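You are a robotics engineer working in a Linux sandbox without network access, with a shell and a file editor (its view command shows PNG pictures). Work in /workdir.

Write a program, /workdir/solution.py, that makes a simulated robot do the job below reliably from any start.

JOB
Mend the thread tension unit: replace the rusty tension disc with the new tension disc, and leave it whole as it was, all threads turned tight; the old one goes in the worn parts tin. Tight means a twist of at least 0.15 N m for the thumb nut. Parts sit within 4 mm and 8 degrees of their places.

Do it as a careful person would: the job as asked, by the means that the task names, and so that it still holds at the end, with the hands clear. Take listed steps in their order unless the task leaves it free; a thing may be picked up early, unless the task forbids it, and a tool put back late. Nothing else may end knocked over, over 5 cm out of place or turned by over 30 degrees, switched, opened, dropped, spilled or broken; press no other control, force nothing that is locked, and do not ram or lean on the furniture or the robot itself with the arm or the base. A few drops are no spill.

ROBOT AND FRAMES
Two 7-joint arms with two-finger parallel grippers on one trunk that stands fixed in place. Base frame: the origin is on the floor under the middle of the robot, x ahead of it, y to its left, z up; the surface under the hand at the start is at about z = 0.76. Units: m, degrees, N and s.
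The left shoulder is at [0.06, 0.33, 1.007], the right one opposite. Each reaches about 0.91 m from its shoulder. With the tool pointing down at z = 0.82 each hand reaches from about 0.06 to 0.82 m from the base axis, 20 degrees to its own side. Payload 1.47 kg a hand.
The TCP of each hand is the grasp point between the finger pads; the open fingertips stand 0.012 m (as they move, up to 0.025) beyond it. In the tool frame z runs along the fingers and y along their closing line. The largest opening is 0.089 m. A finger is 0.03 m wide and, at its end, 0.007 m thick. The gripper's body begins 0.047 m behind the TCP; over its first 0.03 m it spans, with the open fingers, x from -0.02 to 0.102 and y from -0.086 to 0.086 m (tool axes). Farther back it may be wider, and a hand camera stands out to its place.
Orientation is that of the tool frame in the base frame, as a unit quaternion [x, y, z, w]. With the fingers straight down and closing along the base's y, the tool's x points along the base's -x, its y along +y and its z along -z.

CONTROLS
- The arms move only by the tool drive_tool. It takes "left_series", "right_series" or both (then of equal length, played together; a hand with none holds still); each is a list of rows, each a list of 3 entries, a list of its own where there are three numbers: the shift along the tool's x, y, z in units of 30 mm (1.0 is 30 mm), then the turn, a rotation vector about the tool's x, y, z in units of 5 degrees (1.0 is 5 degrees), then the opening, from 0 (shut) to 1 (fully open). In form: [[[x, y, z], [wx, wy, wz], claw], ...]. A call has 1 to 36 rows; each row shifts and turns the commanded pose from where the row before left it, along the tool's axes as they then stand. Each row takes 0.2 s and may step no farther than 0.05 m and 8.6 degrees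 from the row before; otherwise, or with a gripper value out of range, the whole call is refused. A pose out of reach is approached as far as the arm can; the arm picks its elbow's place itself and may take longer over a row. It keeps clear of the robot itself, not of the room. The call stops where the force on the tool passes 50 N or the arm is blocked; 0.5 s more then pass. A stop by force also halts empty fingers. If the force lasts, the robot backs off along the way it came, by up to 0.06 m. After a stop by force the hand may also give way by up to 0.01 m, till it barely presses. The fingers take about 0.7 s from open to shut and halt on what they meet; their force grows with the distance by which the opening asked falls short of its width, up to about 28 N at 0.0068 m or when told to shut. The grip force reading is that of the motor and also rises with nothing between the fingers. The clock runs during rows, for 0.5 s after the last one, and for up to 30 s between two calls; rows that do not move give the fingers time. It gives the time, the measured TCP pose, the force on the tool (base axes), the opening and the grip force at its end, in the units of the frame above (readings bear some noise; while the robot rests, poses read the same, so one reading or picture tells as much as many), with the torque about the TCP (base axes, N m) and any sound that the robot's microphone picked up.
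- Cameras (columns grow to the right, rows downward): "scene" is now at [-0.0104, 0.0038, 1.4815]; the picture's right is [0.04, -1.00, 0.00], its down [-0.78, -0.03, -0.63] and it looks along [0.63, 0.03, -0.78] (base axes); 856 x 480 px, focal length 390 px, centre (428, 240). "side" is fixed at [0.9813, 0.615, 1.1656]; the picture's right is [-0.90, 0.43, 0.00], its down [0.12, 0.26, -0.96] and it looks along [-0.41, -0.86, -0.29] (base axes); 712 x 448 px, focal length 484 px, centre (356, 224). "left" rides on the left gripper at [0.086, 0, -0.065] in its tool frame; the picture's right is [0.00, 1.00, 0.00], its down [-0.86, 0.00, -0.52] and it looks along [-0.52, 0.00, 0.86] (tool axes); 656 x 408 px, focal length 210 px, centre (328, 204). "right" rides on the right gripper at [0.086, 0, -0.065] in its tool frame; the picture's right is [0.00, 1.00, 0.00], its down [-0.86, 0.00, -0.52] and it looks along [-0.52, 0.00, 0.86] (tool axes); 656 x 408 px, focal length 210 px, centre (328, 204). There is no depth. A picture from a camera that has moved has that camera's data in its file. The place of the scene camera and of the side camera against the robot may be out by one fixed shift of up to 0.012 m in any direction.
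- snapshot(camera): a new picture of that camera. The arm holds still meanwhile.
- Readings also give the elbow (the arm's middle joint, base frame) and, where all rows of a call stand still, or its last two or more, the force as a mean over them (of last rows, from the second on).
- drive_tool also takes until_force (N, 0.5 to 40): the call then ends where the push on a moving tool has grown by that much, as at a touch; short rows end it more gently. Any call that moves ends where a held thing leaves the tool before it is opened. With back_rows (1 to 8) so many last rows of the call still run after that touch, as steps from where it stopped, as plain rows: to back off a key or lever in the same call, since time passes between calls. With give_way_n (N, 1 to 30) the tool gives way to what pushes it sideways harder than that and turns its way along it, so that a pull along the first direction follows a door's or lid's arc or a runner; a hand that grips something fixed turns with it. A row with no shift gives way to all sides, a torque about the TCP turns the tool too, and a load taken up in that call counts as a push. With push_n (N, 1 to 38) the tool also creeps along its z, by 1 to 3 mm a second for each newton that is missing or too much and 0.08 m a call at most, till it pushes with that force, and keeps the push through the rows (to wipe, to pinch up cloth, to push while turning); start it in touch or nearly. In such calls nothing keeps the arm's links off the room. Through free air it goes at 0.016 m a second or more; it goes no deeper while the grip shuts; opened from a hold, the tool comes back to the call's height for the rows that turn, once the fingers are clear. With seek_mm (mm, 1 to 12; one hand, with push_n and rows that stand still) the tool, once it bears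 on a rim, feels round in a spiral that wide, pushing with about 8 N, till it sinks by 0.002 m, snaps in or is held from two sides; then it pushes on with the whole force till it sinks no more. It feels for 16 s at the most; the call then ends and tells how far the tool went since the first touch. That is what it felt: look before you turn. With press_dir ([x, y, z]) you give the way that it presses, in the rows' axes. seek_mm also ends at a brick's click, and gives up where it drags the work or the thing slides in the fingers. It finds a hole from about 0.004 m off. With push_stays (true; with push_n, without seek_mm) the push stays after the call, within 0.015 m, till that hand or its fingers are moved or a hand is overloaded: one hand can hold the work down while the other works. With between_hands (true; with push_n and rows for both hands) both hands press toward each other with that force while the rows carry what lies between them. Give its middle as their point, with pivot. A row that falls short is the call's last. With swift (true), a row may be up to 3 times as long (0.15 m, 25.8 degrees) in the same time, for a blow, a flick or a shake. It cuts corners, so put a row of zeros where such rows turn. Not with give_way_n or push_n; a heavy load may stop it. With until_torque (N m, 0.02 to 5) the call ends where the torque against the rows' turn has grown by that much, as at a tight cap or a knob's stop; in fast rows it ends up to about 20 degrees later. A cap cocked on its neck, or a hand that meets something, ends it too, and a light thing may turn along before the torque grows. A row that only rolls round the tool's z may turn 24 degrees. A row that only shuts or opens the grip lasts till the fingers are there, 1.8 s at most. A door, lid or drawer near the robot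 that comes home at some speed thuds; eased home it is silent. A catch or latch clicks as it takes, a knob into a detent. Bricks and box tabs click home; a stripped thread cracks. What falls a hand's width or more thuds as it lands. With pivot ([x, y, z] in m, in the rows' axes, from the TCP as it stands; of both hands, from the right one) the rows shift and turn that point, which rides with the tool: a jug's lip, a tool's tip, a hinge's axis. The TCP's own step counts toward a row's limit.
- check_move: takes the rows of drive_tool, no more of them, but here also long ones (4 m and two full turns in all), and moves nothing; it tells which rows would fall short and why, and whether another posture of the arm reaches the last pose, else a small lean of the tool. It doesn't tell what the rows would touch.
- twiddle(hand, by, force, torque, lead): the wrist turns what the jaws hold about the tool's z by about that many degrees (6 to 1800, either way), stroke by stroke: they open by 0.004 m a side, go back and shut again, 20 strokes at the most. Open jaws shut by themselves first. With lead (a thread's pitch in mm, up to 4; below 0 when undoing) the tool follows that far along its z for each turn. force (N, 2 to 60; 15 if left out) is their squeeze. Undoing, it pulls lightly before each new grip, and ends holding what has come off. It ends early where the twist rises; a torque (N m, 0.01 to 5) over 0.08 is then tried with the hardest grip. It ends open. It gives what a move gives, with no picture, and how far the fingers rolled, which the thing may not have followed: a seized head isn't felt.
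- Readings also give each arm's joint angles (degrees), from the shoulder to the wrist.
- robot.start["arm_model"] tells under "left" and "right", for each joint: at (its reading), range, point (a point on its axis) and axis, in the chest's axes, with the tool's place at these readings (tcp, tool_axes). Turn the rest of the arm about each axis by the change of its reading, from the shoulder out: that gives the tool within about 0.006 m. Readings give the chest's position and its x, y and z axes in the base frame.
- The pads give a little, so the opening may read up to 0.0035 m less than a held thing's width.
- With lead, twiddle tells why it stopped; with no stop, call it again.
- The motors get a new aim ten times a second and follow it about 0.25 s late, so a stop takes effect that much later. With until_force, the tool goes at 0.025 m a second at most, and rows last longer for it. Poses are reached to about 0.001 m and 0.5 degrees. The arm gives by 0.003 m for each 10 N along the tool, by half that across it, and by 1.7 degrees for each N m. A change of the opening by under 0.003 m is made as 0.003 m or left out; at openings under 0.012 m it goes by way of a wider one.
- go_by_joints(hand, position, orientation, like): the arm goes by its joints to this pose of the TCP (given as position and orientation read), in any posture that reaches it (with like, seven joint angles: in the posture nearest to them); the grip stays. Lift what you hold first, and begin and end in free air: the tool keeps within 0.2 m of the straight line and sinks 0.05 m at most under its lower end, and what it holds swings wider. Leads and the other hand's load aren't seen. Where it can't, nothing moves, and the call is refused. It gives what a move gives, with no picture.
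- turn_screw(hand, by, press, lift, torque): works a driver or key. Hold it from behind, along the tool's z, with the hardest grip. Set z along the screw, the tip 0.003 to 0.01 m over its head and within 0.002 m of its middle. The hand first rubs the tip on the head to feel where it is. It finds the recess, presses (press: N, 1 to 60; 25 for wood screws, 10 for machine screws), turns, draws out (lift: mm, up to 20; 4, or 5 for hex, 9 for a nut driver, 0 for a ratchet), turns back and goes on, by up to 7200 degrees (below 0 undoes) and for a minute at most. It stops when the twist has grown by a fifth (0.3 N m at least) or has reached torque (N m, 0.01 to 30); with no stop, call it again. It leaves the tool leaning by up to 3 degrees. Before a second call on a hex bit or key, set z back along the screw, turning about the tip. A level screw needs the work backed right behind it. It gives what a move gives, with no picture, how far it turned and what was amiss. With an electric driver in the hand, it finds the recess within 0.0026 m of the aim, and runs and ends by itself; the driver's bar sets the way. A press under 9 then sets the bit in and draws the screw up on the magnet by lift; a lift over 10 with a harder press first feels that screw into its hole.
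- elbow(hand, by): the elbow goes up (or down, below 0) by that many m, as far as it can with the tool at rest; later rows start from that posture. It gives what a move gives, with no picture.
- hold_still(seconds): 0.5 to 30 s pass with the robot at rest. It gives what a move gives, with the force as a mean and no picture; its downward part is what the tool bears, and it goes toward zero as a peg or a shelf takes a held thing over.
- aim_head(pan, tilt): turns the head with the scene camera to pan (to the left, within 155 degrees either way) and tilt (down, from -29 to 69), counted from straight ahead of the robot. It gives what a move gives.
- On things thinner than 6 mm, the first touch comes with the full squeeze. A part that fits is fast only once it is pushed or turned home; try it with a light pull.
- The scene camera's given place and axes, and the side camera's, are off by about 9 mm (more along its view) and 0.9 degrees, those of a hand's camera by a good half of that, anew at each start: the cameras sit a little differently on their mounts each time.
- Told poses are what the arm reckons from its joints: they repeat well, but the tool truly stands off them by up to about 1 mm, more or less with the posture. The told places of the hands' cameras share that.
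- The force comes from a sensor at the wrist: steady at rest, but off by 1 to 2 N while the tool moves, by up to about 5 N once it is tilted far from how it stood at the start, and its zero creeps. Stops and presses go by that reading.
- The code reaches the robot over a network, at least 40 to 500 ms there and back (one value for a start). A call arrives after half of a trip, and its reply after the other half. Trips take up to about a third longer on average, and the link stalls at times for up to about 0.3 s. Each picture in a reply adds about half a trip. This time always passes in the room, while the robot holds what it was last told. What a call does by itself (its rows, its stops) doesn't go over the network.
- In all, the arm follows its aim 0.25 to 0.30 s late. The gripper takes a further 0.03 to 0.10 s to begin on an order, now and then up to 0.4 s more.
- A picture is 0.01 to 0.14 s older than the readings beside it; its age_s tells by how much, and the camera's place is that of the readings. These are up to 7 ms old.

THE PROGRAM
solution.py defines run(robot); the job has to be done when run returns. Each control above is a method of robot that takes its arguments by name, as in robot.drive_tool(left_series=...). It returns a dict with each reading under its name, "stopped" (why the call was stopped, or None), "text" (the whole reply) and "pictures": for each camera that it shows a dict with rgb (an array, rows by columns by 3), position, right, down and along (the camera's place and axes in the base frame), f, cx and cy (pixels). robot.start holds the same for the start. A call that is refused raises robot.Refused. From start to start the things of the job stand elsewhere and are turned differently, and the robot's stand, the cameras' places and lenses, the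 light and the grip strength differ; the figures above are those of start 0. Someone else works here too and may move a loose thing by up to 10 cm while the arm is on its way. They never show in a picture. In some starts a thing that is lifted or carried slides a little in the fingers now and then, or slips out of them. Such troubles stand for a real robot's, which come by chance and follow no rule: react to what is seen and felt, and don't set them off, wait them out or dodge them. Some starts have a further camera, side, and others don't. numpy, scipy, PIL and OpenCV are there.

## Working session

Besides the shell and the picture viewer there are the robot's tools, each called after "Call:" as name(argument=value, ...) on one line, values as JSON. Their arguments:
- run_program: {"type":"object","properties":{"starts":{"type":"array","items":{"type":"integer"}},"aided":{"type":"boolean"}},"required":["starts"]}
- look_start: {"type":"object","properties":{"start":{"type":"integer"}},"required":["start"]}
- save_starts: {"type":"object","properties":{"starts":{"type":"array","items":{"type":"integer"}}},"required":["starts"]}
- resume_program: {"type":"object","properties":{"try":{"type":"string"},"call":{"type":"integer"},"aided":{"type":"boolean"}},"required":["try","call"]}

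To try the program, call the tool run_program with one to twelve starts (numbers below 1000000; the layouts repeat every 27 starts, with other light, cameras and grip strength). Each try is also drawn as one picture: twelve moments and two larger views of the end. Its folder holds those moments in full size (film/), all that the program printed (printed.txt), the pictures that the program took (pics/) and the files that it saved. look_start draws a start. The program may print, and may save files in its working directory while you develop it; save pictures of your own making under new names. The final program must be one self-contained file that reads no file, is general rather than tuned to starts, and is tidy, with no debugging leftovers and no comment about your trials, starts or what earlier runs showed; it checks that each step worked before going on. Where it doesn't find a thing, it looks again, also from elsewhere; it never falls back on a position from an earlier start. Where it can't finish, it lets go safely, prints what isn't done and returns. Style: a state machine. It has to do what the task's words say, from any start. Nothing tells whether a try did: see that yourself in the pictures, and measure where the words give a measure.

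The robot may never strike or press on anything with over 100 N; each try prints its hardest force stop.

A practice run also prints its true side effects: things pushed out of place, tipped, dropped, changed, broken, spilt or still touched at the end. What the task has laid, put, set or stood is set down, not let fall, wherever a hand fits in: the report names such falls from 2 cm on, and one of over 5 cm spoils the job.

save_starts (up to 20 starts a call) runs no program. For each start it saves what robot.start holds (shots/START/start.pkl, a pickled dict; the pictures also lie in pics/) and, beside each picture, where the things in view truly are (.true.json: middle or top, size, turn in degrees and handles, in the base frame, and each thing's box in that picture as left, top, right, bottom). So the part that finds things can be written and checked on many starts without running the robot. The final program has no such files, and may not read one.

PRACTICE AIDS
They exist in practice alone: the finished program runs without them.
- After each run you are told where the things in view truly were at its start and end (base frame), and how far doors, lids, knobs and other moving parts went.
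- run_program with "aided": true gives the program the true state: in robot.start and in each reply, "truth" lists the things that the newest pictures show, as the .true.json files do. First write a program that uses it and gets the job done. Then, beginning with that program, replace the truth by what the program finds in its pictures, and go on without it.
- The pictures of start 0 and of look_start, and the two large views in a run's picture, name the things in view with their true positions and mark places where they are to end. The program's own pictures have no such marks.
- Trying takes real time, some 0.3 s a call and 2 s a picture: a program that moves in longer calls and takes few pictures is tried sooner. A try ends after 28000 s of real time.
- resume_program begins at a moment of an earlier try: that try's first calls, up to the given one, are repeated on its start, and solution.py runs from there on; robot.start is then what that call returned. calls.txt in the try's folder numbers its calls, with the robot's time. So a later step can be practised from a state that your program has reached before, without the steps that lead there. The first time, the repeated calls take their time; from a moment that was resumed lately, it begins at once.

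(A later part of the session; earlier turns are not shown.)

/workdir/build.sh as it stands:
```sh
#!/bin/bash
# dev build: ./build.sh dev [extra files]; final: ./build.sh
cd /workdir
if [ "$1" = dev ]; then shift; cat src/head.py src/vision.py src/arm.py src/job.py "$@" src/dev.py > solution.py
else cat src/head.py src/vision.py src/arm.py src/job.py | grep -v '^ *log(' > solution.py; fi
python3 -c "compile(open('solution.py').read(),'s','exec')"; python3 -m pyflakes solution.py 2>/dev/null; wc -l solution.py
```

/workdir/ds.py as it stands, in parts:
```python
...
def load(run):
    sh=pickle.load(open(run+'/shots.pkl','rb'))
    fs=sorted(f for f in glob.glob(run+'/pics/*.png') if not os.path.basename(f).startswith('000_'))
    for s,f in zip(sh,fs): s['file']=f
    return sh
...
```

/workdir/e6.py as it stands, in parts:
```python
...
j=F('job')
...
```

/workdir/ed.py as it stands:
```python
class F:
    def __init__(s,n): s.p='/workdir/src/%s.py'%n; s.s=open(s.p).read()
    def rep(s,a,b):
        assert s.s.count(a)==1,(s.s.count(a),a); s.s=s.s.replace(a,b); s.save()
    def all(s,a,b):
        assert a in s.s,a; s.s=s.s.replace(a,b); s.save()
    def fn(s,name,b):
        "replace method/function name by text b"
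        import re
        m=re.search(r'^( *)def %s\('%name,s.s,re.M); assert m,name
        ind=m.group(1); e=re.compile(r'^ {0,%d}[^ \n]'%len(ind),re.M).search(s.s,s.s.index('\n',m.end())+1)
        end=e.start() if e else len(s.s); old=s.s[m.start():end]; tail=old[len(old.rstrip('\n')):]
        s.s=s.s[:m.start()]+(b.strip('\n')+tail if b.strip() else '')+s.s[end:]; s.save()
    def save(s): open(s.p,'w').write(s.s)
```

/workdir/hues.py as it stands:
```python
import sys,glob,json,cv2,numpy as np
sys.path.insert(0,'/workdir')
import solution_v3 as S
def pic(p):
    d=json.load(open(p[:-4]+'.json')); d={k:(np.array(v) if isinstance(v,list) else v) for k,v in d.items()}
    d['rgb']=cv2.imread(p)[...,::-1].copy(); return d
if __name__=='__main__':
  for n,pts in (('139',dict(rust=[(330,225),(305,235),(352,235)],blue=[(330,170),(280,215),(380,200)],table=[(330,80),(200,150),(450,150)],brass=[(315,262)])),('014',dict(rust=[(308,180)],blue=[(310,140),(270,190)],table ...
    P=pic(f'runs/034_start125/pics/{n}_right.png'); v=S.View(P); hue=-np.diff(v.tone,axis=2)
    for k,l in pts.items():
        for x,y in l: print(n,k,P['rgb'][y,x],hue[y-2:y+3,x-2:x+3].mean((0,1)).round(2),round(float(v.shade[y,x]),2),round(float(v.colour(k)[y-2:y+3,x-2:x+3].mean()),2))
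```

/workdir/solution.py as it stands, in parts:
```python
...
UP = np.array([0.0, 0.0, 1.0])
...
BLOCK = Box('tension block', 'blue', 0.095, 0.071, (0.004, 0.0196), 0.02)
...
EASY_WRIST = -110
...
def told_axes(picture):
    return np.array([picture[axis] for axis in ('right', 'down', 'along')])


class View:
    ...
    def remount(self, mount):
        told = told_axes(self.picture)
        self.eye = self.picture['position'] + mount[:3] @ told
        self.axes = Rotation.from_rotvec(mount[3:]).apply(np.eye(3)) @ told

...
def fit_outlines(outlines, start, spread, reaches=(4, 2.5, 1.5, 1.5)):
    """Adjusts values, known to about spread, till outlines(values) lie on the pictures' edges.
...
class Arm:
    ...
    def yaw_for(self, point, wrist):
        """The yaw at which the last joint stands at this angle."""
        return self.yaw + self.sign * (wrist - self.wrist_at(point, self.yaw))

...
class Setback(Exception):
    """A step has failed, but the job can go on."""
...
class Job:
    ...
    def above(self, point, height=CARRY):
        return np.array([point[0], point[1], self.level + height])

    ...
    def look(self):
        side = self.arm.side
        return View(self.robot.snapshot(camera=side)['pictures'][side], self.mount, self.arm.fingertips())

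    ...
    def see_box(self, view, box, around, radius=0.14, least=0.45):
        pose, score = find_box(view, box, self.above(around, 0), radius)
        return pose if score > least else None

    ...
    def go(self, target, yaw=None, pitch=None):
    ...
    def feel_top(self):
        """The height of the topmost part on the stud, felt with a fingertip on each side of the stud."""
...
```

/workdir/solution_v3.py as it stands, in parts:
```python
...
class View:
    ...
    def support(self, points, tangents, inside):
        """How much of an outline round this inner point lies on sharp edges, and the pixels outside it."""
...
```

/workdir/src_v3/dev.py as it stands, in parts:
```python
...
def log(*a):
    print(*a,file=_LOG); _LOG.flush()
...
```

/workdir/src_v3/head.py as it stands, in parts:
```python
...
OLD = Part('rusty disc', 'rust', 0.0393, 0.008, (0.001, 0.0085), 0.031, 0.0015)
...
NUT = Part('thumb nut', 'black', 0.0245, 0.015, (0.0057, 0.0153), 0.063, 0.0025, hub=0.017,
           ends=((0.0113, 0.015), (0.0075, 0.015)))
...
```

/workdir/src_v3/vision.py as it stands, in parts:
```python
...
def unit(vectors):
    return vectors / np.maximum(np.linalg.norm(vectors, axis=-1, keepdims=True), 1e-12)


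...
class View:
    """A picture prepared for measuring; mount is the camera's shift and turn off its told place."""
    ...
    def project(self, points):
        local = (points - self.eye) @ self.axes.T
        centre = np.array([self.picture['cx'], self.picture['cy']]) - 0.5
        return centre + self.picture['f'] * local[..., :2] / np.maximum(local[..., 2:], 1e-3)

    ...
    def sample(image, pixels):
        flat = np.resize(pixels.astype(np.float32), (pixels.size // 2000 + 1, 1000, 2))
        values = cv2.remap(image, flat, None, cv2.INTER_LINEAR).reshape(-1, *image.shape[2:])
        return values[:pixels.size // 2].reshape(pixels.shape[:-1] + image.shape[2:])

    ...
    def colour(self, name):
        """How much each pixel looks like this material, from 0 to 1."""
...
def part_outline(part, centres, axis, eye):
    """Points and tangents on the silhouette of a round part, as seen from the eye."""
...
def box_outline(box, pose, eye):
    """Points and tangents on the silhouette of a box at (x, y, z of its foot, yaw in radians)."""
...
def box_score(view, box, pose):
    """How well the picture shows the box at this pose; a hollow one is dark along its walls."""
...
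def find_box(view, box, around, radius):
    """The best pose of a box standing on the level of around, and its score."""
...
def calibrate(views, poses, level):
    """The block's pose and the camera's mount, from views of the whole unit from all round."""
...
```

```bash
cd /workdir; cat > cal.py <<'E'
import sys,glob,cv2,numpy as np,importlib
from hues import pic
S=importlib.import_module(sys.argv[1]); np.set_printoptions(precision=4,suppress=True)
d='runs/034_start125/pics/'; tiles=[]
for grp in (['011','014','016','018','021'],['035','038','040','042','045'],['060','062','065','067','069']):
    views=[S.View(pic(d+n+'_right.png')) for n in grp]
    r=[S.find_box(v,S.BLOCK,np.array([0.654,-0.149,0.76]),0.14) for v in views]
    for p,s in r: print('  ',p,round(s,2))
    pose,mount=S.calibrate(views,[p for p,s in r],0.76)
    print(pose,mount,[round(S.box_score(v,S.BLOCK,pose),2) for v in views])
    for v in views[1:]:
        im=cv2.resize(v.picture['rgb'][90:270,228:428,::-1].copy(),None,fx=2,fy=2,interpolation=cv2.INTER_CUBIC)
        for pts in (S.box_outline(S.BLOCK,pose,v.eye)[0],S.part_outline(S.NUT,pose[:3]+(S.NUT.seat+S.NUT.height/2)*S.UP,S.UP,v.eye)[0]):
            for x,y in (v.project(pts)-[228,90]+0.5)*2: cv2.circle(im,(int(x),int(y)),1,(0,255,0),-1)
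        tiles.append(im)
cv2.imwrite('sheet.png',np.vstack([np.hstack(tiles[i:i+4]) for i in range(0,12,4)]))
E
python3 cal.py solution_v3
```

```text
   [ 0.6675 -0.1352  0.76    3.1075] 0.46
   [ 0.6512 -0.1316  0.76    1.5342] 0.41
   [ 0.6494 -0.1453  0.76    1.5701] 0.41
   [ 0.6556 -0.1437  0.76    1.5427] 0.53
   [ 0.6474 -0.1533  0.76    1.5408] 0.49
[ 0.6531 -0.147   0.76    1.4935] [ 0.0023  0.009   0.0209  0.0607 -0.0247  0.0408] [np.float64(0.85), np.float64(0.6), np.float64(0.68), np.float64(0.82), np.float64(0.75)]
   [ 0.6571 -0.1349  0.76    3.4058] 0.51
   [ 0.65   -0.131   0.76   -0.0271] 0.4
   [ 0.6545 -0.1377  0.76    1.6967] 0.38
   [ 0.6571 -0.1438  0.76    1.5428] 0.43
   [ 0.6488 -0.1536  0.76    1.5431] 0.48
[ 0.6529 -0.1473  0.76    1.4581] [ 0.0056  0.0135  0.0208  0.0821 -0.0468  0.073 ] [np.float64(0.84), np.float64(0.53), np.float64(0.73), np.float64(0.64), np.float64(0.75)]
   [ 0.656  -0.1401  0.76    1.5417] 0.48
   [ 0.6529 -0.1308  0.76    1.5518] 0.38
   [ 0.6587 -0.1455  0.76    1.5388] 0.49
   [ 0.6568 -0.1435  0.76    1.5413] 0.45
   [ 0.6495 -0.1408  0.76    1.5407] 0.48
[ 0.6543 -0.1481  0.76    1.5345] [-0.0025 -0.0012  0.0212  0.0097  0.0035  0.0093] [np.float64(0.85), np.float64(0.77), np.float64(0.72), np.float64(0.78), np.float64(0.82)]
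```

View /workdir/sheet.png

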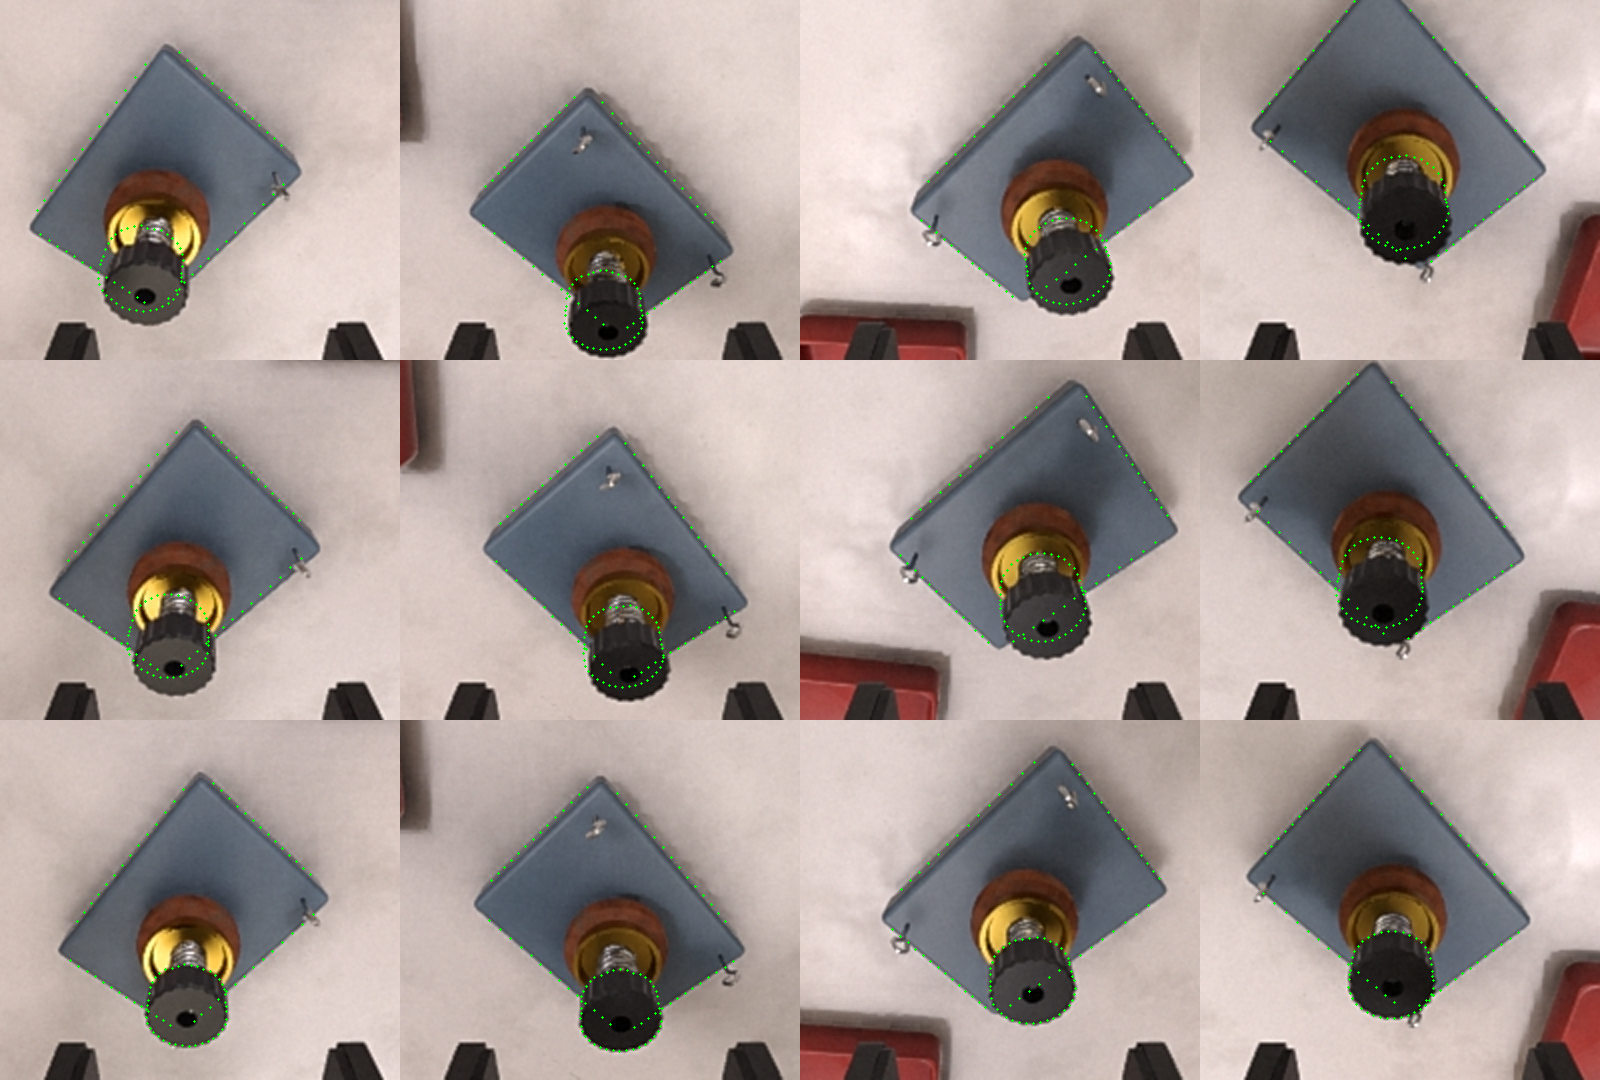

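```bash
cd /workdir; cat > calset.py <<'E'
import glob,re,json,numpy as np,os
from hues import pic
def truth(start):
    for s in (start%27,start%27+27):
        for f in glob.glob(f'/workdir/shots/{s}/**/*.true.json',recursive=True):
            d=json.load(open(f))
            for t in (d if isinstance(d,list) else d.get('things',d)):
                if t['name']=='tension block': return np.array([*t['centre'][:2],0.76,np.radians(t['yaw'])])
def cases():
    out={}
    for d in sorted(glob.glob('/workdir/runs/0*_start*')):
        run,start=map(int,re.findall(r'\d+',d.split('/')[-1])[:2])
        ps=sorted(glob.glob(d+'/pics/*.png'),key=lambda p:int(os.path.basename(p).split('_')[0]))
        ps=[p for p in ps if '/000_' not in p]
        if len(ps)<6 or 'scene' not in ps[0] or any('scene' in p for p in ps[1:6]): continue
        z=[json.load(open(p[:-4]+'.json'))['position'][2] for p in ps[1:6]]
        if abs(z[0]-1.045)<0.02 and all(abs(x-0.955)<0.012 for x in z[1:]): out[start]=ps[1:6]
    d='/workdir/runs/034_start125/pics/'
    out[125+27*100]=[d+n+'_right.png' for n in ['035','038','040','042','045']]
    out[125+27*200]=[d+n+'_right.png' for n in ['060','062','065','067','069']]
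    return out
if __name__=='__main__':
    c=cases(); print(len(c),sorted(c)); print([s for s in c if truth(s) is None])
E
python3 calset.py; cat > cal0.py <<'E'
import numpy as np,pickle,time,cv2
from multiprocessing import Pool
from calset import *
import solution_v3 as S
cv2.setNumThreads(1)
def one(a):
    s,ps=a; T=truth(s); views=[S.View(pic(p)) for p in ps]; t=time.time()
    r=[S.find_box(v,S.BLOCK,T[:3],0.14) for v in views]; t1=time.time()-t
    pose,m=S.calibrate(views,[p for p,_ in r],0.76)
    nut=pose[:3]+(S.NUT.seat+S.NUT.height/2)*S.UP
    return s,pose,m,[S.box_score(v,S.BLOCK,pose) for v in views],[v.support(*S.part_outline(S.NUT,nut,S.UP,v.eye),nut)[0] for v in views],pose-T,t1,time.time()-t-t1
if __name__=='__main__':
    R=Pool(2).map(one,list(cases().items())); pickle.dump(R,open('cal0.pkl','wb'))
    M=np.array([r[2] for r in R]); np.set_printoptions(precision=4,suppress=True)
    ok=np.abs(M[:,3:]).max(1)<0.03
    print('std',M[ok].std(0),'max',np.abs(M[ok]).max(0),'time',np.mean([r[6:] for r in R],0))
    print('depth',np.sort((M[:,2]*1000).round().astype(int)))
    for r in sorted(R,key=lambda r:np.mean(r[4][1:]))[:10]: print(r[0],r[2],np.round(r[3],2),np.round(r[4],2),(r[5][:2]*1000).round(1))
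E
OMP_NUM_THREADS=1 python3 cal0.py
```

```text
103 [0, 1, 2, 3, 4, 5, 6, 7, 8, 9, 10, 11, 12, 13, 14, 15, 16, 17, 18, 19, 20, 21, 22, 23, 24, 25, 26, 27, 28, 29, 30, 31, 32, 33, 34, 35, 36, 37, 38, 39, 40, 41, 42, 43, 44, 45, 46, 47, 48, 49, 50, 51, 52, 53, 58, 59, 60, 62, 63, 65, 68, 69, 71, 72, 85, 100, 101, 102, 103, 104, 105, 106, 107, 108, 109, 110, 111, 112, 113, 114, 115, 116, 117, 118, 119, 120, 121, 122, 123, 124, 125, 126, 127, 128, 129, 130, 131, 132, 133, 134, 135, 2825, 5525]
[]
std [0.0032 0.0032 0.0066 0.0057 0.0062 0.009 ] max [0.0073 0.0095 0.0212 0.0242 0.0265 0.0263] time [2.4439 0.5204]
depth [-14 -12 -11 -11 -10 -10 -10  -9  -9  -8  -8  -8  -8  -7  -7  -7  -7  -6
  -5  -5  -5  -5  -5  -5  -4  -4  -4  -4  -3  -3  -3  -3  -3  -3  -3  -3
  -2  -2  -2  -1  -1  -1  -1  -1  -1  -1  -1  -1  -1   0   0   0   0   0
   0   0   0   1   1   1   1   1   1   1   1   1   1   1   2   2   2   3
   3   4   4   4   4   5   5   6   6   6   6   6   6   7   8   8   9   9
   9   9  10  11  12  13  13  14  14  15  21  21  21]
125 [ 0.0023  0.009   0.0209  0.0607 -0.0247  0.0408] [0.85 0.6  0.68 0.82 0.75] [0.37 0.21 0.21 0.17 0.29] [-0.9  2. ]
2825 [ 0.0056  0.0135  0.0208  0.0821 -0.0468  0.073 ] [0.84 0.53 0.73 0.64 0.75] [0.2  0.27 0.17 0.36 0.23] [-1.1  1.7]
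126 [ 0.0067  0.0074 -0.0015  0.0091 -0.0006 -0.0063] [0.72 0.61 0.71 0.83 0.78] [0.87 0.53 0.82 0.86 0.92] [-0.6  0.8]
3 [-0.0013 -0.0042 -0.0019  0.0067 -0.0008 -0.0032] [0.82 0.77 0.79 0.77 0.72] [0.87 0.77 0.71 0.83 0.85] [-0.4 -0.3]
132 [ 0.0032 -0.0005  0.0035  0.0046  0.0083 -0.0013] [0.75 0.77 0.75 0.72 0.77] [0.78 0.64 0.82 0.89 0.87] [0.7 0.1]
112 [-0.0025  0.0055 -0.0061 -0.0021  0.0183 -0.0244] [0.87 0.8  0.7  0.81 0.81] [0.85 0.8  0.89 0.77 0.76] [-0.9  0.3]
46 [-0.0017 -0.0022 -0.0034  0.007   0.0014  0.0008] [0.83 0.81 0.84 0.74 0.75] [0.68 0.81 0.83 0.85 0.81] [-0.6  0.8]
111 [ 0.0054  0.0058 -0.0012  0.0011 -0.0011 -0.0017] [0.82 0.76 0.76 0.75 0.77] [0.87 0.76 0.8  0.9  0.87] [-0.8  0.6]
44 [ 0.0026  0.0015 -0.0099  0.0078 -0.0047  0.0181] [0.85 0.8  0.78 0.77 0.82] [0.92 0.73 0.83 0.92 0.84] [0.4 0.3]
32 [-0.0006  0.0071 -0.0029 -0.0041 -0.0033  0.008 ] [0.87 0.81 0.78 0.81 0.83] [0.84 0.82 0.82 0.79 0.89] [-0.2 -0.9]
```

```bash
cd /workdir; python3 - <<'E'
from ed import F
v=F('vision'); j=F('job'); h=F('head')
v.rep('''        self.axes = Rotation.from_rotvec(mount[3:]).apply(np.eye(3)) @ told
''','''        self.axes = Rotation.from_rotvec(mount[3:]).apply(np.eye(3)) @ told
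        return self
''')
v.rep('''    best = (None, 0.0)
    for _ in range(4):
        peak''','''    best = (np.append(around, 0.0), 0.0)
    for _ in range(4):
        peak''')
v.fn('calibrate','''
def rough_calibration(views, around, mount):
    """The block's pose and a better mount, from where each view with this mount places the block."""
    poses = np.array([find_box(view.remount(mount), BLOCK, around, 0.04)[0] for view in views])
    alike = np.cos(2 * (poses[:, 3, None] - poses[:, 3]))
    typical = alike.sum(axis=1).argmax()
    trusted = alike[typical] > 0.9
    told = np.array([told_axes(view.picture) for view in views])[trusted]
    across = np.cross(UP, told[:, 0])
    system = np.concatenate([np.column_stack([np.eye(2), -right[:2], -ahead[:2]])
                             for right, ahead in zip(told[:, 0], across)])
    x, y, right, ahead = np.linalg.lstsq(system, poses[trusted, :2].ravel(), rcond=None)[0]
    shift = told[0] @ (right * told[0, 0] + ahead * across[0])
    return np.array([x, y, around[2], poses[typical, 3]]), mount + [*shift, 0, 0, 0]


def calibrate(views, pose, mount):
    """Refines the block's pose and the camera's mount on views of the whole unit from all round.
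    Gives both, and how well each view then agrees with them, from 0 to 1."""
    nut = (NUT.seat + NUT.height / 2) * UP

    def outlines(values):
        lines = []
        for view in views:
            view.remount(values[4:])
            lines += [(view, *box_outline(BLOCK, values[:4], view.eye)),
                      (view, *part_outline(NUT, values[:3] + nut, UP, view.eye))]
        return lines

    values = fit_outlines(outlines, [*pose, *mount], [0.005, 0.005, 1e-6, 0.1, 0.005, 0.005, 0.008, 0.01, 0.01, 0.01],
                          (10, 7, 5, 3, 2, 1.5, 1.5))
    agreement = [np.sqrt(box_score(view, BLOCK, values[:4]) * view.support(*outline, values[:3] + nut)[0])
                 for view, *outline in outlines(values)[1::2]]
    return values[:4], values[4:], np.array(agreement)
''')
h.rep('''OPEN = 0.0887
''','''OPEN = 0.0887
TRIAL_MOUNTS = [np.array([0, 0, depth, 0, 0, 0]) for depth in (-0.024, -0.012, 0.0, 0.012, 0.024)]
''')
j.rep('''        poses = [self.see_box(views[0], BLOCK, self.stud, least=0.3)]
        for wrist in (EASY_WRIST, -25, 60, 145):
            if poses[-1] is None:
                raise Setback('the tension unit is not where it was seen')
            self.go(self.above(poses[0], 0.13), arm.yaw_for(poses[0], wrist), 0)
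            views.append(self.look())
            poses.append(self.see_box(views[-1], BLOCK, self.stud, least=0.25))
        if poses[-1] is None:
            raise Setback('the tension unit is not where it was seen')
        self.boxes[BLOCK], mount = calibrate(views, poses, self.level)
        if min(box_score(view, BLOCK, self.boxes[BLOCK]) for view in views[1:]) < 0.5:
            raise Setback('the views of the tension unit do not agree')
        self.nut_top = self.feel_top()
        self.level = self.nut_top - NUT.seat - NUT.height
        self.boxes[BLOCK], self.mount = calibrate(views, poses, self.level)
''','''        seen, score = max((find_box(views[0].remount(mount), BLOCK, self.stud, 0.14) for mount in TRIAL_MOUNTS),
                          key=lambda each: each[1])
        if score < 0.35:
            raise Setback('the tension unit is not where it was seen')
        for wrist in (EASY_WRIST, -25, 60, 145):
            self.go(self.above(seen, 0.13), arm.yaw_for(seen, wrist), 0)
            views.append(self.look())
        self.boxes[BLOCK], mount, agreement = max((calibrate(views, *rough_calibration(views, seen[:3], mount))
                                                   for mount in TRIAL_MOUNTS), key=lambda each: each[2].mean())
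        log('   calibration', self.boxes[BLOCK], mount, agreement)
        if agreement.min() < 0.48:
            raise Setback('the views of the tension unit do not agree')
        self.nut_top = self.feel_top()
        self.level = self.boxes[BLOCK][2] = self.nut_top - NUT.seat - NUT.height
        self.boxes[BLOCK], self.mount, agreement = calibrate(views, self.boxes[BLOCK], mount)
        log('   calibration', self.boxes[BLOCK], self.mount, agreement)
        if agreement.min() < 0.48:
            raise Setback('the tension unit is not as tall as it looks')
''')
E
./build.sh; cp solution.py cand.py
cat > cal1.py <<'E'
import numpy as np,pickle,time,cv2,sys
from multiprocessing import Pool
from calset import *
import cand as S
from scipy.spatial.transform import Rotation
cv2.setNumThreads(1)
REF={r[0]:r[2] for r in pickle.load(open('cal0.pkl','rb'))}; REF[125]=REF[2825]=REF[5525]
K=float(sys.argv[1]); STEP=int(sys.argv[2])
def one(a):
    s,ps=a; T=truth(s); rng=np.random.default_rng(s); P=[pic(p) for p in ps]; want=REF[s]
    if K:
        want=K*rng.normal(size=6)*[.0032,.0032,.0066,.006,.006,.006]
        for p in P:
            v=S.View(p,REF[s]); told=Rotation.from_rotvec(want[3:]).apply(np.eye(3)).T@v.axes
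            p['right'],p['down'],p['along']=told; p['position']=v.eye-want[:3]@told
    views=[S.View(p) for p in P]; t=time.time()
    seen,sc=max((S.find_box(views[0].remount(m),S.BLOCK,T[:3]+[.01,.01,0],0.14) for m in S.TRIAL_MOUNTS),key=lambda e:e[1])
    tr=[S.calibrate(views,*S.rough_calibration(views,seen[:3],m)) for m in S.TRIAL_MOUNTS]
    pose,m,ag=max(tr,key=lambda e:e[2].mean())
    pose[2]+=0.0003; pose,m2,ag2=S.calibrate(views,pose,m)
    return s,sc,want,m2-want,ag,ag2,pose-T,[e[2].mean() for e in tr],time.time()-t,seen-T
if __name__=='__main__':
    c=list(cases().items()); c=c[::STEP]+[x for x in c if x[0] in (125,126,2825) and x not in c[::STEP]]
    R=Pool(2).map(one,c); pickle.dump(R,open('cal1.pkl','wb')); np.set_printoptions(precision=4,suppress=True,linewidth=200)
    print(len(R),'first min',min(r[1] for r in R),'seen err',max(np.hypot(*r[9][:2]) for r in R),'time',np.mean([r[8] for r in R]),'mount err max',np.abs([r[3] for r in R]).max(0))
    for r in sorted(R,key=lambda r:min(r[5]))[:7]+[r for r in R if r[0]%2700==125]: print(r[0],'%.2f'%r[1],(r[2]*1000).round(),(r[3]*1000).round(1),np.round(r[5],2),(r[6][:2]*1000).round(1),np.round(r[7],2))
E
OMP_NUM_THREADS=1 timeout 570 python3 cal1.py 0 2
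```

```text
1514 solution.py
54 first min 0.7645991267709555 seen err 0.01137254915408451 time 13.219576901859707 mount err max [0.0005 0.0002 0.0003 0.0025 0.0035 0.0045]
126 0.81 [ 7.  7. -1.  9. -1. -6.] [-0.   0.2 -0.3  0.2  0.1 -0.4] [0.79 0.57 0.76 0.85 0.85] [-0.6  0.8] [0.76 0.76 0.76 0.76 0.76]
22 0.80 [-0.  1. -3. -0. -4.  3.] [ 0.   0.2 -0.3  0.  -0.   0.1] [0.68 0.85 0.85 0.8  0.76] [0.2 0.6] [0.79 0.79 0.79 0.79 0.79]
125 0.84 [-2. -1. 21. 10.  3.  9.] [-0.5 -0.2 -0.  -2.5  3.5 -3. ] [0.88 0.78 0.72 0.87 0.84] [0.3 1.2] [0.23 0.22 0.82 0.82 0.82]
8 0.86 [ 2.  3. -1. -1.  3. -1.] [-0.   0.2 -0.3  0.   0.1 -0.1] [0.86 0.87 0.83 0.72 0.82] [1.8 1. ] [0.82 0.82 0.82 0.82 0.82]
37 0.83 [ 1.  4.  8. 10. -4.  9.] [-0.   0.2 -0.3  0.   0.   0. ] [0.85 0.73 0.83 0.82 0.86] [-0.4  0.5] [0.38 0.82 0.82 0.82 0.82]
40 0.84 [-6.  0. 13.  2. -3. -0.] [ 0.   0.2 -0.3  0.1 -0.1  0.1] [0.85 0.82 0.74 0.82 0.83] [ 0.2 -0.2] [0.35 0.14 0.81 0.81 0.81]
6 0.85 [-3. -3. -1.  7. -1. -1.] [ 0.   0.2 -0.3  0.1 -0.   0.1] [0.88 0.8  0.87 0.74 0.86] [-0.6  0.9] [0.83 0.83 0.83 0.83 0.83]
125 0.84 [-2. -1. 21. 10.  3.  9.] [-0.5 -0.2 -0.  -2.5  3.5 -3. ] [0.88 0.78 0.72 0.87 0.84] [0.3 1.2] [0.23 0.22 0.82 0.82 0.82]
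5525 0.85 [-2. -1. 21. 10.  3.  9.] [-0.   0.1 -0.3 -0.  -0.   1.6] [0.86 0.8  0.79 0.82 0.87] [0.2 0.9] [0.28 0.36 0.43 0.83 0.83]
2825 0.84 [-2. -1. 21. 10.  3.  9.] [ 0.4  0.2 -0.  -0.4 -1.1  4.5] [0.86 0.8  0.76 0.85 0.84] [0.2 1.1] [0.27 0.24 0.77 0.82 0.82]
```

```bash
cd /workdir; python3 - <<'E'
from ed import F
v=F('vision'); j=F('job')
v.rep('''    Gives both, and how well each view then agrees with them, from 0 to 1."""''','''    Gives both, and how well the views then agree with them, from 0 to 1."""''')
v.rep('np.array(agreement)','np.mean(agreement)')
s=j.s; a=s.index("        self.boxes[BLOCK], mount, agreement = max("); b=s.index("        shift = self.stud - rough[:3]")
j.s=s[:a]+'''        trials = [calibrate(views, *rough_calibration(views, seen[:3], mount)) for mount in TRIAL_MOUNTS]
        self.boxes[BLOCK], mount, agreement = max(trials, key=lambda each: each[2])
        log('   calibration', self.boxes[BLOCK], mount, agreement)
        if agreement < 0.6:
            raise Setback('the views of the tension unit do not agree')
        self.nut_top = self.feel_top()
        rise = self.nut_top - NUT.seat - NUT.height - self.level
        if abs(rise) > 0.02:
            raise Setback('the tension unit is not as tall as it looks')
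        self.level = self.boxes[BLOCK][2] = self.level + rise
        self.mount = mount + [*told_axes(views[0].picture) @ UP * rise, 0, 0, 0]
'''+s[b:]; j.save()
E
./build.sh; cp solution.py cand.py; grep -n "see_box" src/job.py
sed -i 's/key=lambda e:e\[2\].mean())/key=lambda e:e[2])/; s/    pose\[2\]+=0.0003; pose,m2,ag2=S.calibrate(views,pose,m)/    m2,ag2=m,ag/; s/key=lambda r:min(r\[5\])/key=lambda r:r[5]/' cal1.py
OMP_NUM_THREADS=1 timeout 575 python3 cal1.py 2.2 2
```

```text
1515 solution.py
216:            seen = self.see_box(self.look(), TIN, tin)
554:    def see_box(self, view, box, around, radius=0.14, least=0.45):
568:        tin = self.see_box(view, TIN, self.boxes.get(TIN, self.arm.pos), least=0.35)
657:            seen = self.see_box(view, BLOCK, before)
54 first min 0.5736262720060964 seen err 0.03240770136670871 time 13.313596456139177 mount err max [0.0005 0.0004 0.0002 0.0023 0.0035 0.0045]
126 0.57 [  0.   1.  34.  12. -18.   8.] [-0.   0.  -0.   0.3  0.2 -0.8] 0.76 [-0.6  0.8] [0.29 0.37 0.5  0.76 0.76]
30 0.76 [ 11.   5. -14.  -3.  -4.  31.] [-0.  -0.   0.   0.   0.2 -0.3] 0.79 [-0.2  0.5] [0.79 0.79 0.79 0.79 0.79]
22 0.80 [-10.  -8. -19.  -8.  19. -21.] [ 0.   0.  -0.   0.1 -0.1  0.3] 0.79 [0.2 0.6] [0.79 0.79 0.79 0.79 0.79]
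123 0.82 [-7. -3. 19.  3. 12.  8.] [-0.   0.   0.   0.1  0.  -0.3] 0.81 [-0.5  1.5] [0.12 0.31 0.81 0.81 0.81]
127 0.84 [-11. -13.   7.  -6. -23.  21.] [-0.1 -0.1 -0.  -0.4  0.8 -1.8] 0.81 [-0.6 -0.1] [0.33 0.81 0.81 0.81 0.81]
100 0.84 [ -8.   2.  11.   7. -13.  14.] [-0.1 -0.   0.  -0.   0.3 -0.4] 0.81 [-0.1 -0.7] [0.81 0.81 0.81 0.81 0.81]
20 0.84 [-3.  8. 20.  4.  5. -6.] [ 0.  -0.  -0.  -0.2 -0.2  0.4] 0.81 [-0.   0.3] [0.33 0.36 0.81 0.81 0.81]
125 0.84 [-18. -19.  -3.  -5. -11.  -7.] [-0.5 -0.3  0.2 -2.3  3.5 -2.8] 0.82 [0.3 1.2] [0.37 0.33 0.82 0.82 0.82]
5525 0.85 [-8.  2.  3.  3. -4.  6.] [-0.  -0.  -0.1 -0.   0.   1.5] 0.83 [0.2 0.9] [0.35 0.83 0.83 0.83 0.82]
2825 0.85 [ -5.  -9.   3. -20. -10.  18.] [ 0.4  0.   0.2 -0.4 -1.   4.5] 0.82 [0.2 1.1] [0.31 0.82 0.82 0.82 0.82]
```

```bash
cd /workdir; python3 - <<'E'
from ed import F
j=F('job')
j.rep("def see_box(self, view, box, around, radius=0.14, least=0.45):","def see_box(self, view, box, around, least=0.45):")
j.rep("find_box(view, box, self.above(around, 0), radius)","find_box(view, box, self.above(around, 0), 0.14)")
E
cat > shed.py <<'E'
import numpy as np,cv2,glob,pickle,os,re
from hues import pic
import cand as S
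from scipy.spatial.transform import Rotation
REF={r[0]:r[2] for r in pickle.load(open('cal0.pkl','rb'))}; REF[125]=REF[5525]
def prof(view,stud):
    toward=S.unit((view.eye-stud)*[1,1,0]); sp=Rotation.from_euler('z',np.linspace(-35,35,9)[:,None],degrees=True).apply(toward)
    return [view.sample(view.colour('rust'),view.project(stud+(S.OLD.seat+h)*S.UP+S.OLD.diameter/2*sp)).mean() for h in H]
H=np.arange(-0.004,0.0221,0.002); np.set_printoptions(precision=1,suppress=True,linewidth=200); print(H*1000)
P=pic('runs/034_start125/pics/139_right.png'); v=S.View(P,REF[125]); pose,sc=S.find_box(v,S.BLOCK,np.array([.654,-.149,.76]),.05); print(np.array(prof(v,pose[:3])),sc)
rest=[];cling=[]
for f in sorted(glob.glob('runs/0[23]*/shots.pkl')):
    st=int(re.findall(r'start(\d+)',f)[0]); sh=pickle.load(open(f,'rb'))
    ps=sorted((p for p in glob.glob(os.path.dirname(f)+'/pics/*.png') if '/000_' not in p),key=lambda p:int(os.path.basename(p).split('_')[0]))
    if st not in REF or len(ps)<len(sh): continue
    for s,p in zip(sh,ps):
        if 'shed' in s['tag'] and 'old' in s['truth']:
            v=S.View(pic(p),REF[st]); c=np.array(s['truth']['old']['centre']); pose,sc=S.find_box(v,S.BLOCK,np.array([*c[:2],.76]),.02)
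            (rest if c[2]<0.7965 else cling).append(prof(v,pose[:3])+[c[2]*1000])
rest,cling=np.array(rest),np.array(cling); print(len(rest),len(cling))
print('rest min',rest.min(0)); print('rest med',np.median(rest,0)); print('cling max',cling.max(0)); print('cling med',np.median(cling,0))
E
OMP_NUM_THREADS=1 python3 shed.py
```

```text
[-4. -2.  0.  2.  4.  6.  8. 10. 12. 14. 16. 18. 20. 22.]
[0.  0.  0.  0.  0.8 0.9 0.9 0.9 0.9 0.9 1.  1.  0.9 0.9] 0.5663772037246706
57 62
rest min [  0.    0.    0.    0.    0.    0.    0.    0.    0.    0.    0.5   0.6   0.5   0.5 795. ]
rest med [  0.    0.    0.    0.2   0.8   0.9   0.9   0.9   0.9   0.9   1.    1.    0.9   0.9 795. ]
cling max [  0.    0.    0.    0.    0.    0.    0.    0.    0.    0.8   1.    0.9   1.    1.  808. ]
cling med [  0.    0.    0.    0.    0.    0.    0.    0.    0.    0.    0.7   0.9   0.9   0.9 808. ]
```

```bash
cd /workdir; python3 - <<'E'
from ed import F
j=F('job')
j.rep("OLD.seat + 0.0075)","OLD.seat + OLD.rim[1])")
E
./build.sh dev
```

```text
1571 solution.py
```

Call:
run_program(starts=[125,126,128], aided=true)

```text
start 125: the program ran to its end; ended at 448 s after 230 calls; force stops 0; side effects: none; picture: runs/035_start125/film.png
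truly, at the start (base frame, m): tension block middle [0.654, -0.149, 0.796], turned -92.0 degrees; new tension disc middle [0.519, 0.065, 0.764], turned -138.0 degrees; brass pressure disc middle [0.654, -0.149, 0.803], turned -92.0 degrees; tension spring middle [0.654, -0.149, 0.812], turned -92.0 degrees; thumb nut middle [0.654, -0.149, 0.83], turned -92.0 degrees; rusty tension disc middle [0.654, -0.149, 0.795], turned -92.0 degrees; worn parts tin top [0.635, -0.003, 0.764], turned -140.0 degrees; worn parts tin middle [0.635, -0.003, 0.771], turned -140.0 degrees
truly, at the end (base frame, m): tension block middle [0.651, -0.151, 0.796], turned -93.0 degrees; new tension disc middle [0.651, -0.151, 0.795], turned 174.0 degrees; brass pressure disc middle [0.65, -0.151, 0.803], turned -92.0 degrees; tension spring middle [0.65, -0.15, 0.812], turned -91.0 degrees; thumb nut middle [0.651, -0.151, 0.83], turned -40.0 degrees; rusty tension disc middle [0.637, -0.005, 0.768], turned -93.0 degrees; worn parts tin top [0.635, -0.003, 0.764], turned -140.0 degrees; worn parts tin middle [0.635, -0.003, 0.771], turned -140.0 degrees; stitch length dial middle [0.894, -0.199, 0.978], turned to -20.0 degrees (shut -60.0, open 60.0); stitch pattern dial middle [0.894, -0.199, 0.895], turned to -60.0 degrees (shut -60.0, open 60.0); bobbin winder lever middle [0.937, -0.158, 1.043], slid to -0.0 (shut 0.0, open 0.02); bobbin winder shaft middle [0.945, -0.21, 1.039], turned to 0.0 degrees (shut 0.0, open 360.0); felt patch middle [0.82, -0.365, 0.761], turned -85.0 degrees; felt offcut middle [0.712, 0.106, 0.765], turned 50.0 degrees; felt offcut middle [0.688, 0.14, 0.765], turned -20.0 degrees; accessory drawer middle [0.892, -0.06, 0.788], slid to 0.0 (shut 0.0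, open 0.065)
truly, parts that move: stitch length dial turns from -60 (shut) to 60 (open) degrees: -20 at the start, -20 to -20 on the way, -20 at the end; stitch pattern dial turns from -60 (shut) to 60 (open) degrees: -60 at the start, -60 to -60 on the way, -60 at the end; bobbin winder shaft turns from 0 (shut) to 360 (open) degrees: 0 at the start, 0 to 0 on the way, 0 at the end; handwheel turns from 0 (shut) to 360 (open) degrees: -0 at the start, -0 to -0 on the way, -0 at the end; bobbin winder lever slides from 0 (shut) to 20 (open) mm: -0 at the start, -0 to -0 on the way, -0 at the end; power switch slides from 0 (shut) to 22 (open) mm: 0 at the start, 0 to 0 on the way, 0 at the end; accessory drawer slides from 0 (shut) to 65 (open) mm: 0 at the start, 0 to 0 on the way, 0 at the end; bobbin cover slides from 0 (shut) to 34 (open) mm: 0 at the start, 0 to 0 on the way, 0 at the end
FIT: the new disc does not go over the stud
FIT: the new disc does not go over the stud
The tension unit is mended.

start 126: the program ran to its end; ended at 433 s after 209 calls; force stops 0; side effects: none; picture: runs/035_start126/film.png
truly, at the start (base frame, m): tension block middle [0.681, 0.069, 0.796], turned -51.0 degrees; new tension disc middle [0.65, -0.057, 0.764], turned -133.0 degrees; brass pressure disc middle [0.681, 0.069, 0.803], turned -51.0 degrees; tension spring middle [0.681, 0.069, 0.812], turned -51.0 degrees; thumb nut middle [0.681, 0.069, 0.83], turned -51.0 degrees; rusty tension disc middle [0.681, 0.069, 0.795], turned -51.0 degrees; worn parts tin top [0.56, 0.116, 0.764], turned -80.0 degrees; worn parts tin middle [0.56, 0.116, 0.771], turned -80.0 degrees; felt offcut middle [0.688, 0.24, 0.765], turned -20.0 degrees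; scrap tray middle [0.7, 0.24, 0.775], turned -90.0 degrees; felt offcut middle [0.712, 0.206, 0.765], turned 50.0 degrees; felt offcut middle [0.715, 0.274, 0.765], turned -90.0 degrees
truly, at the end (base frame, m): tension block middle [0.679, 0.07, 0.796], turned -51.0 degrees; new tension disc middle [0.679, 0.07, 0.795], turned -110.0 degrees; brass pressure disc middle [0.679, 0.07, 0.803], turned -32.0 degrees; tension spring middle [0.678, 0.07, 0.812], turned -68.0 degrees; thumb nut middle [0.679, 0.07, 0.83], turned -136.0 degrees; rusty tension disc middle [0.561, 0.116, 0.768], turned -64.0 degrees; worn parts tin top [0.56, 0.116, 0.764], turned -80.0 degrees; worn parts tin middle [0.56, 0.116, 0.771], turned -80.0 degrees; felt offcut middle [0.712, 0.206, 0.765], turned 50.0 degrees; felt offcut middle [0.688, 0.24, 0.765], turned -20.0 degrees; scrap tray middle [0.7, 0.24, 0.775], turned -90.0 degrees; felt offcut middle [0.715, 0.274, 0.765], turned -90.0 degrees; speed slider middle [0.895, 0.05, 0.983], slid to 0.0 (shut 0.0, open 0.04); reverse button middle [0.9, 0.167, 0.978], slid to -0.0 (shut 0.0, open 0.003); start stop button middle [0.9, 0.167, 0.942], slid to -0.0 (shut 0.0, open 0.003); bobbin cover middle [0.873, 0.16, 0.829], slid to 0.0 (shut 0.0, open 0.034)
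truly, parts that move: reverse button slides from 0 (shut) to 3 (open) mm: -0 at the start, -0 to -0 on the way, -0 at the end; start stop button slides from 0 (shut) to 3 (open) mm: -0 at the start, -0 to -0 on the way, -0 at the end; bobbin cover slides from 0 (shut) to 34 (open) mm: 0 at the start, 0 to 0 on the way, 0 at the end; speed slider slides from 0 (shut) to 40 (open) mm: 0 at the start, 0 to 0 on the way, 0 at the end; accessory drawer slides from 0 (shut) to 65 (open) mm: 0 at the start, 0 to 0 on the way, 0 at the end; presser foot lever turns from 0 (shut) to 55 (open) degrees: -0 at the start, -0 to -0 on the way, -0 at the end; power switch slides from 0 (shut) to 22 (open) mm: 0 at the start, 0 to 0 on the way, 0 at the end; stitch pattern dial turns from -60 (shut) to 60 (open) degrees: -60 at the start, -60 to -60 on the way, -60 at the end
GRASP: the pressure disc is not in the fingers
The tension unit is mended.

start 128: the program ran to its end; ended at 406 s after 190 calls; force stops 0; side effects: none; picture: runs/035_start128/film.png
truly, at the start (base frame, m): tension block middle [0.559, -0.028, 0.796], turned -78.0 degrees; new tension disc middle [0.536, -0.146, 0.764], turned 112.0 degrees; brass pressure disc middle [0.559, -0.028, 0.803], turned -78.0 degrees; tension spring middle [0.559, -0.028, 0.812], turned -78.0 degrees; thumb nut middle [0.559, -0.028, 0.83], turned -78.0 degrees; rusty tension disc middle [0.559, -0.028, 0.795], turned -78.0 degrees; worn parts tin top [0.529, 0.178, 0.764], turned -77.0 degrees; worn parts tin middle [0.529, 0.178, 0.771], turned -77.0 degrees; felt offcut middle [0.638, 0.19, 0.765], turned -20.0 degrees; scrap tray middle [0.65, 0.19, 0.775], turned -90.0 degrees; felt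 offcut middle [0.665, 0.224, 0.765], turned -90.0 degrees; felt offcut middle [0.662, 0.156, 0.765], turned 50.0 degrees; stitch length dial middle [0.844, -0.149, 0.978], turned to -20.0 degrees (shut -60.0, open 60.0); reverse button middle [0.85, 0.117, 0.978], slid to -0.0 (shut 0.0, open 0.003); start stop button middle [0.85, 0.117, 0.942], slid to -0.0 (shut 0.0, open 0.003); bobbin cover middle [0.823, 0.11, 0.829], slid to 0.0 (shut 0.0, open 0.034)
truly, at the end (base frame, m): tension block middle [0.557, -0.027, 0.796], turned -77.0 degrees; new tension disc middle [0.557, -0.027, 0.795], turned 91.0 degrees; brass pressure disc middle [0.556, -0.028, 0.803], turned -75.0 degrees; tension spring middle [0.556, -0.028, 0.812], turned -71.0 degrees; thumb nut middle [0.557, -0.027, 0.83], turned -37.0 degrees; rusty tension disc middle [0.529, 0.179, 0.768], turned -51.0 degrees; worn parts tin top [0.529, 0.178, 0.764], turned -77.0 degrees; worn parts tin middle [0.529, 0.178, 0.771], turned -77.0 degrees; stitch length dial middle [0.844, -0.149, 0.978], turned to -20.0 degrees (shut -60.0, open 60.0); speed slider middle [0.845, 0.0, 0.983], slid to 0.0 (shut 0.0, open 0.04); felt offcut middle [0.662, 0.156, 0.765], turned 50.0 degrees; stitch pattern dial middle [0.844, -0.149, 0.895], turned to -60.0 degrees (shut -60.0, open 60.0); felt offcut middle [0.638, 0.19, 0.765], turned -20.0 degrees; power switch middle [0.805, -0.139, 0.796], slid to 0.0 (shut 0.0, open 0.022); scrap tray middle [0.65, 0.19, 0.775], turned -90.0 degrees; bobbin winder lever middle [0.887, -0.108, 1.043], slid to -0.0 (shut 0.0, open 0.02)
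truly, parts that move: stitch length dial turns from -60 (shut) to 60 (open) degrees: -20 at the start, -20 to -20 on the way, -20 at the end; reverse button slides from 0 (shut) to 3 (open) mm: -0 at the start, -0 to -0 on the way, -0 at the end; start stop button slides from 0 (shut) to 3 (open) mm: -0 at the start, -0 to -0 on the way, -0 at the end; bobbin cover slides from 0 (shut) to 34 (open) mm: 0 at the start, 0 to 0 on the way, 0 at the end; stitch pattern dial turns from -60 (shut) to 60 (open) degrees: -60 at the start, -60 to -60 on the way, -60 at the end; speed slider slides from 0 (shut) to 40 (open) mm: 0 at the start, 0 to 0 on the way, 0 at the end; handwheel turns from 0 (shut) to 360 (open) degrees: -0 at the start, -0 to -0 on the way, -0 at the end; bobbin winder shaft turns from 0 (shut) to 360 (open) degrees: 0 at the start, 0 to 0 on the way, 0 at the end
The tension unit is mended.
```

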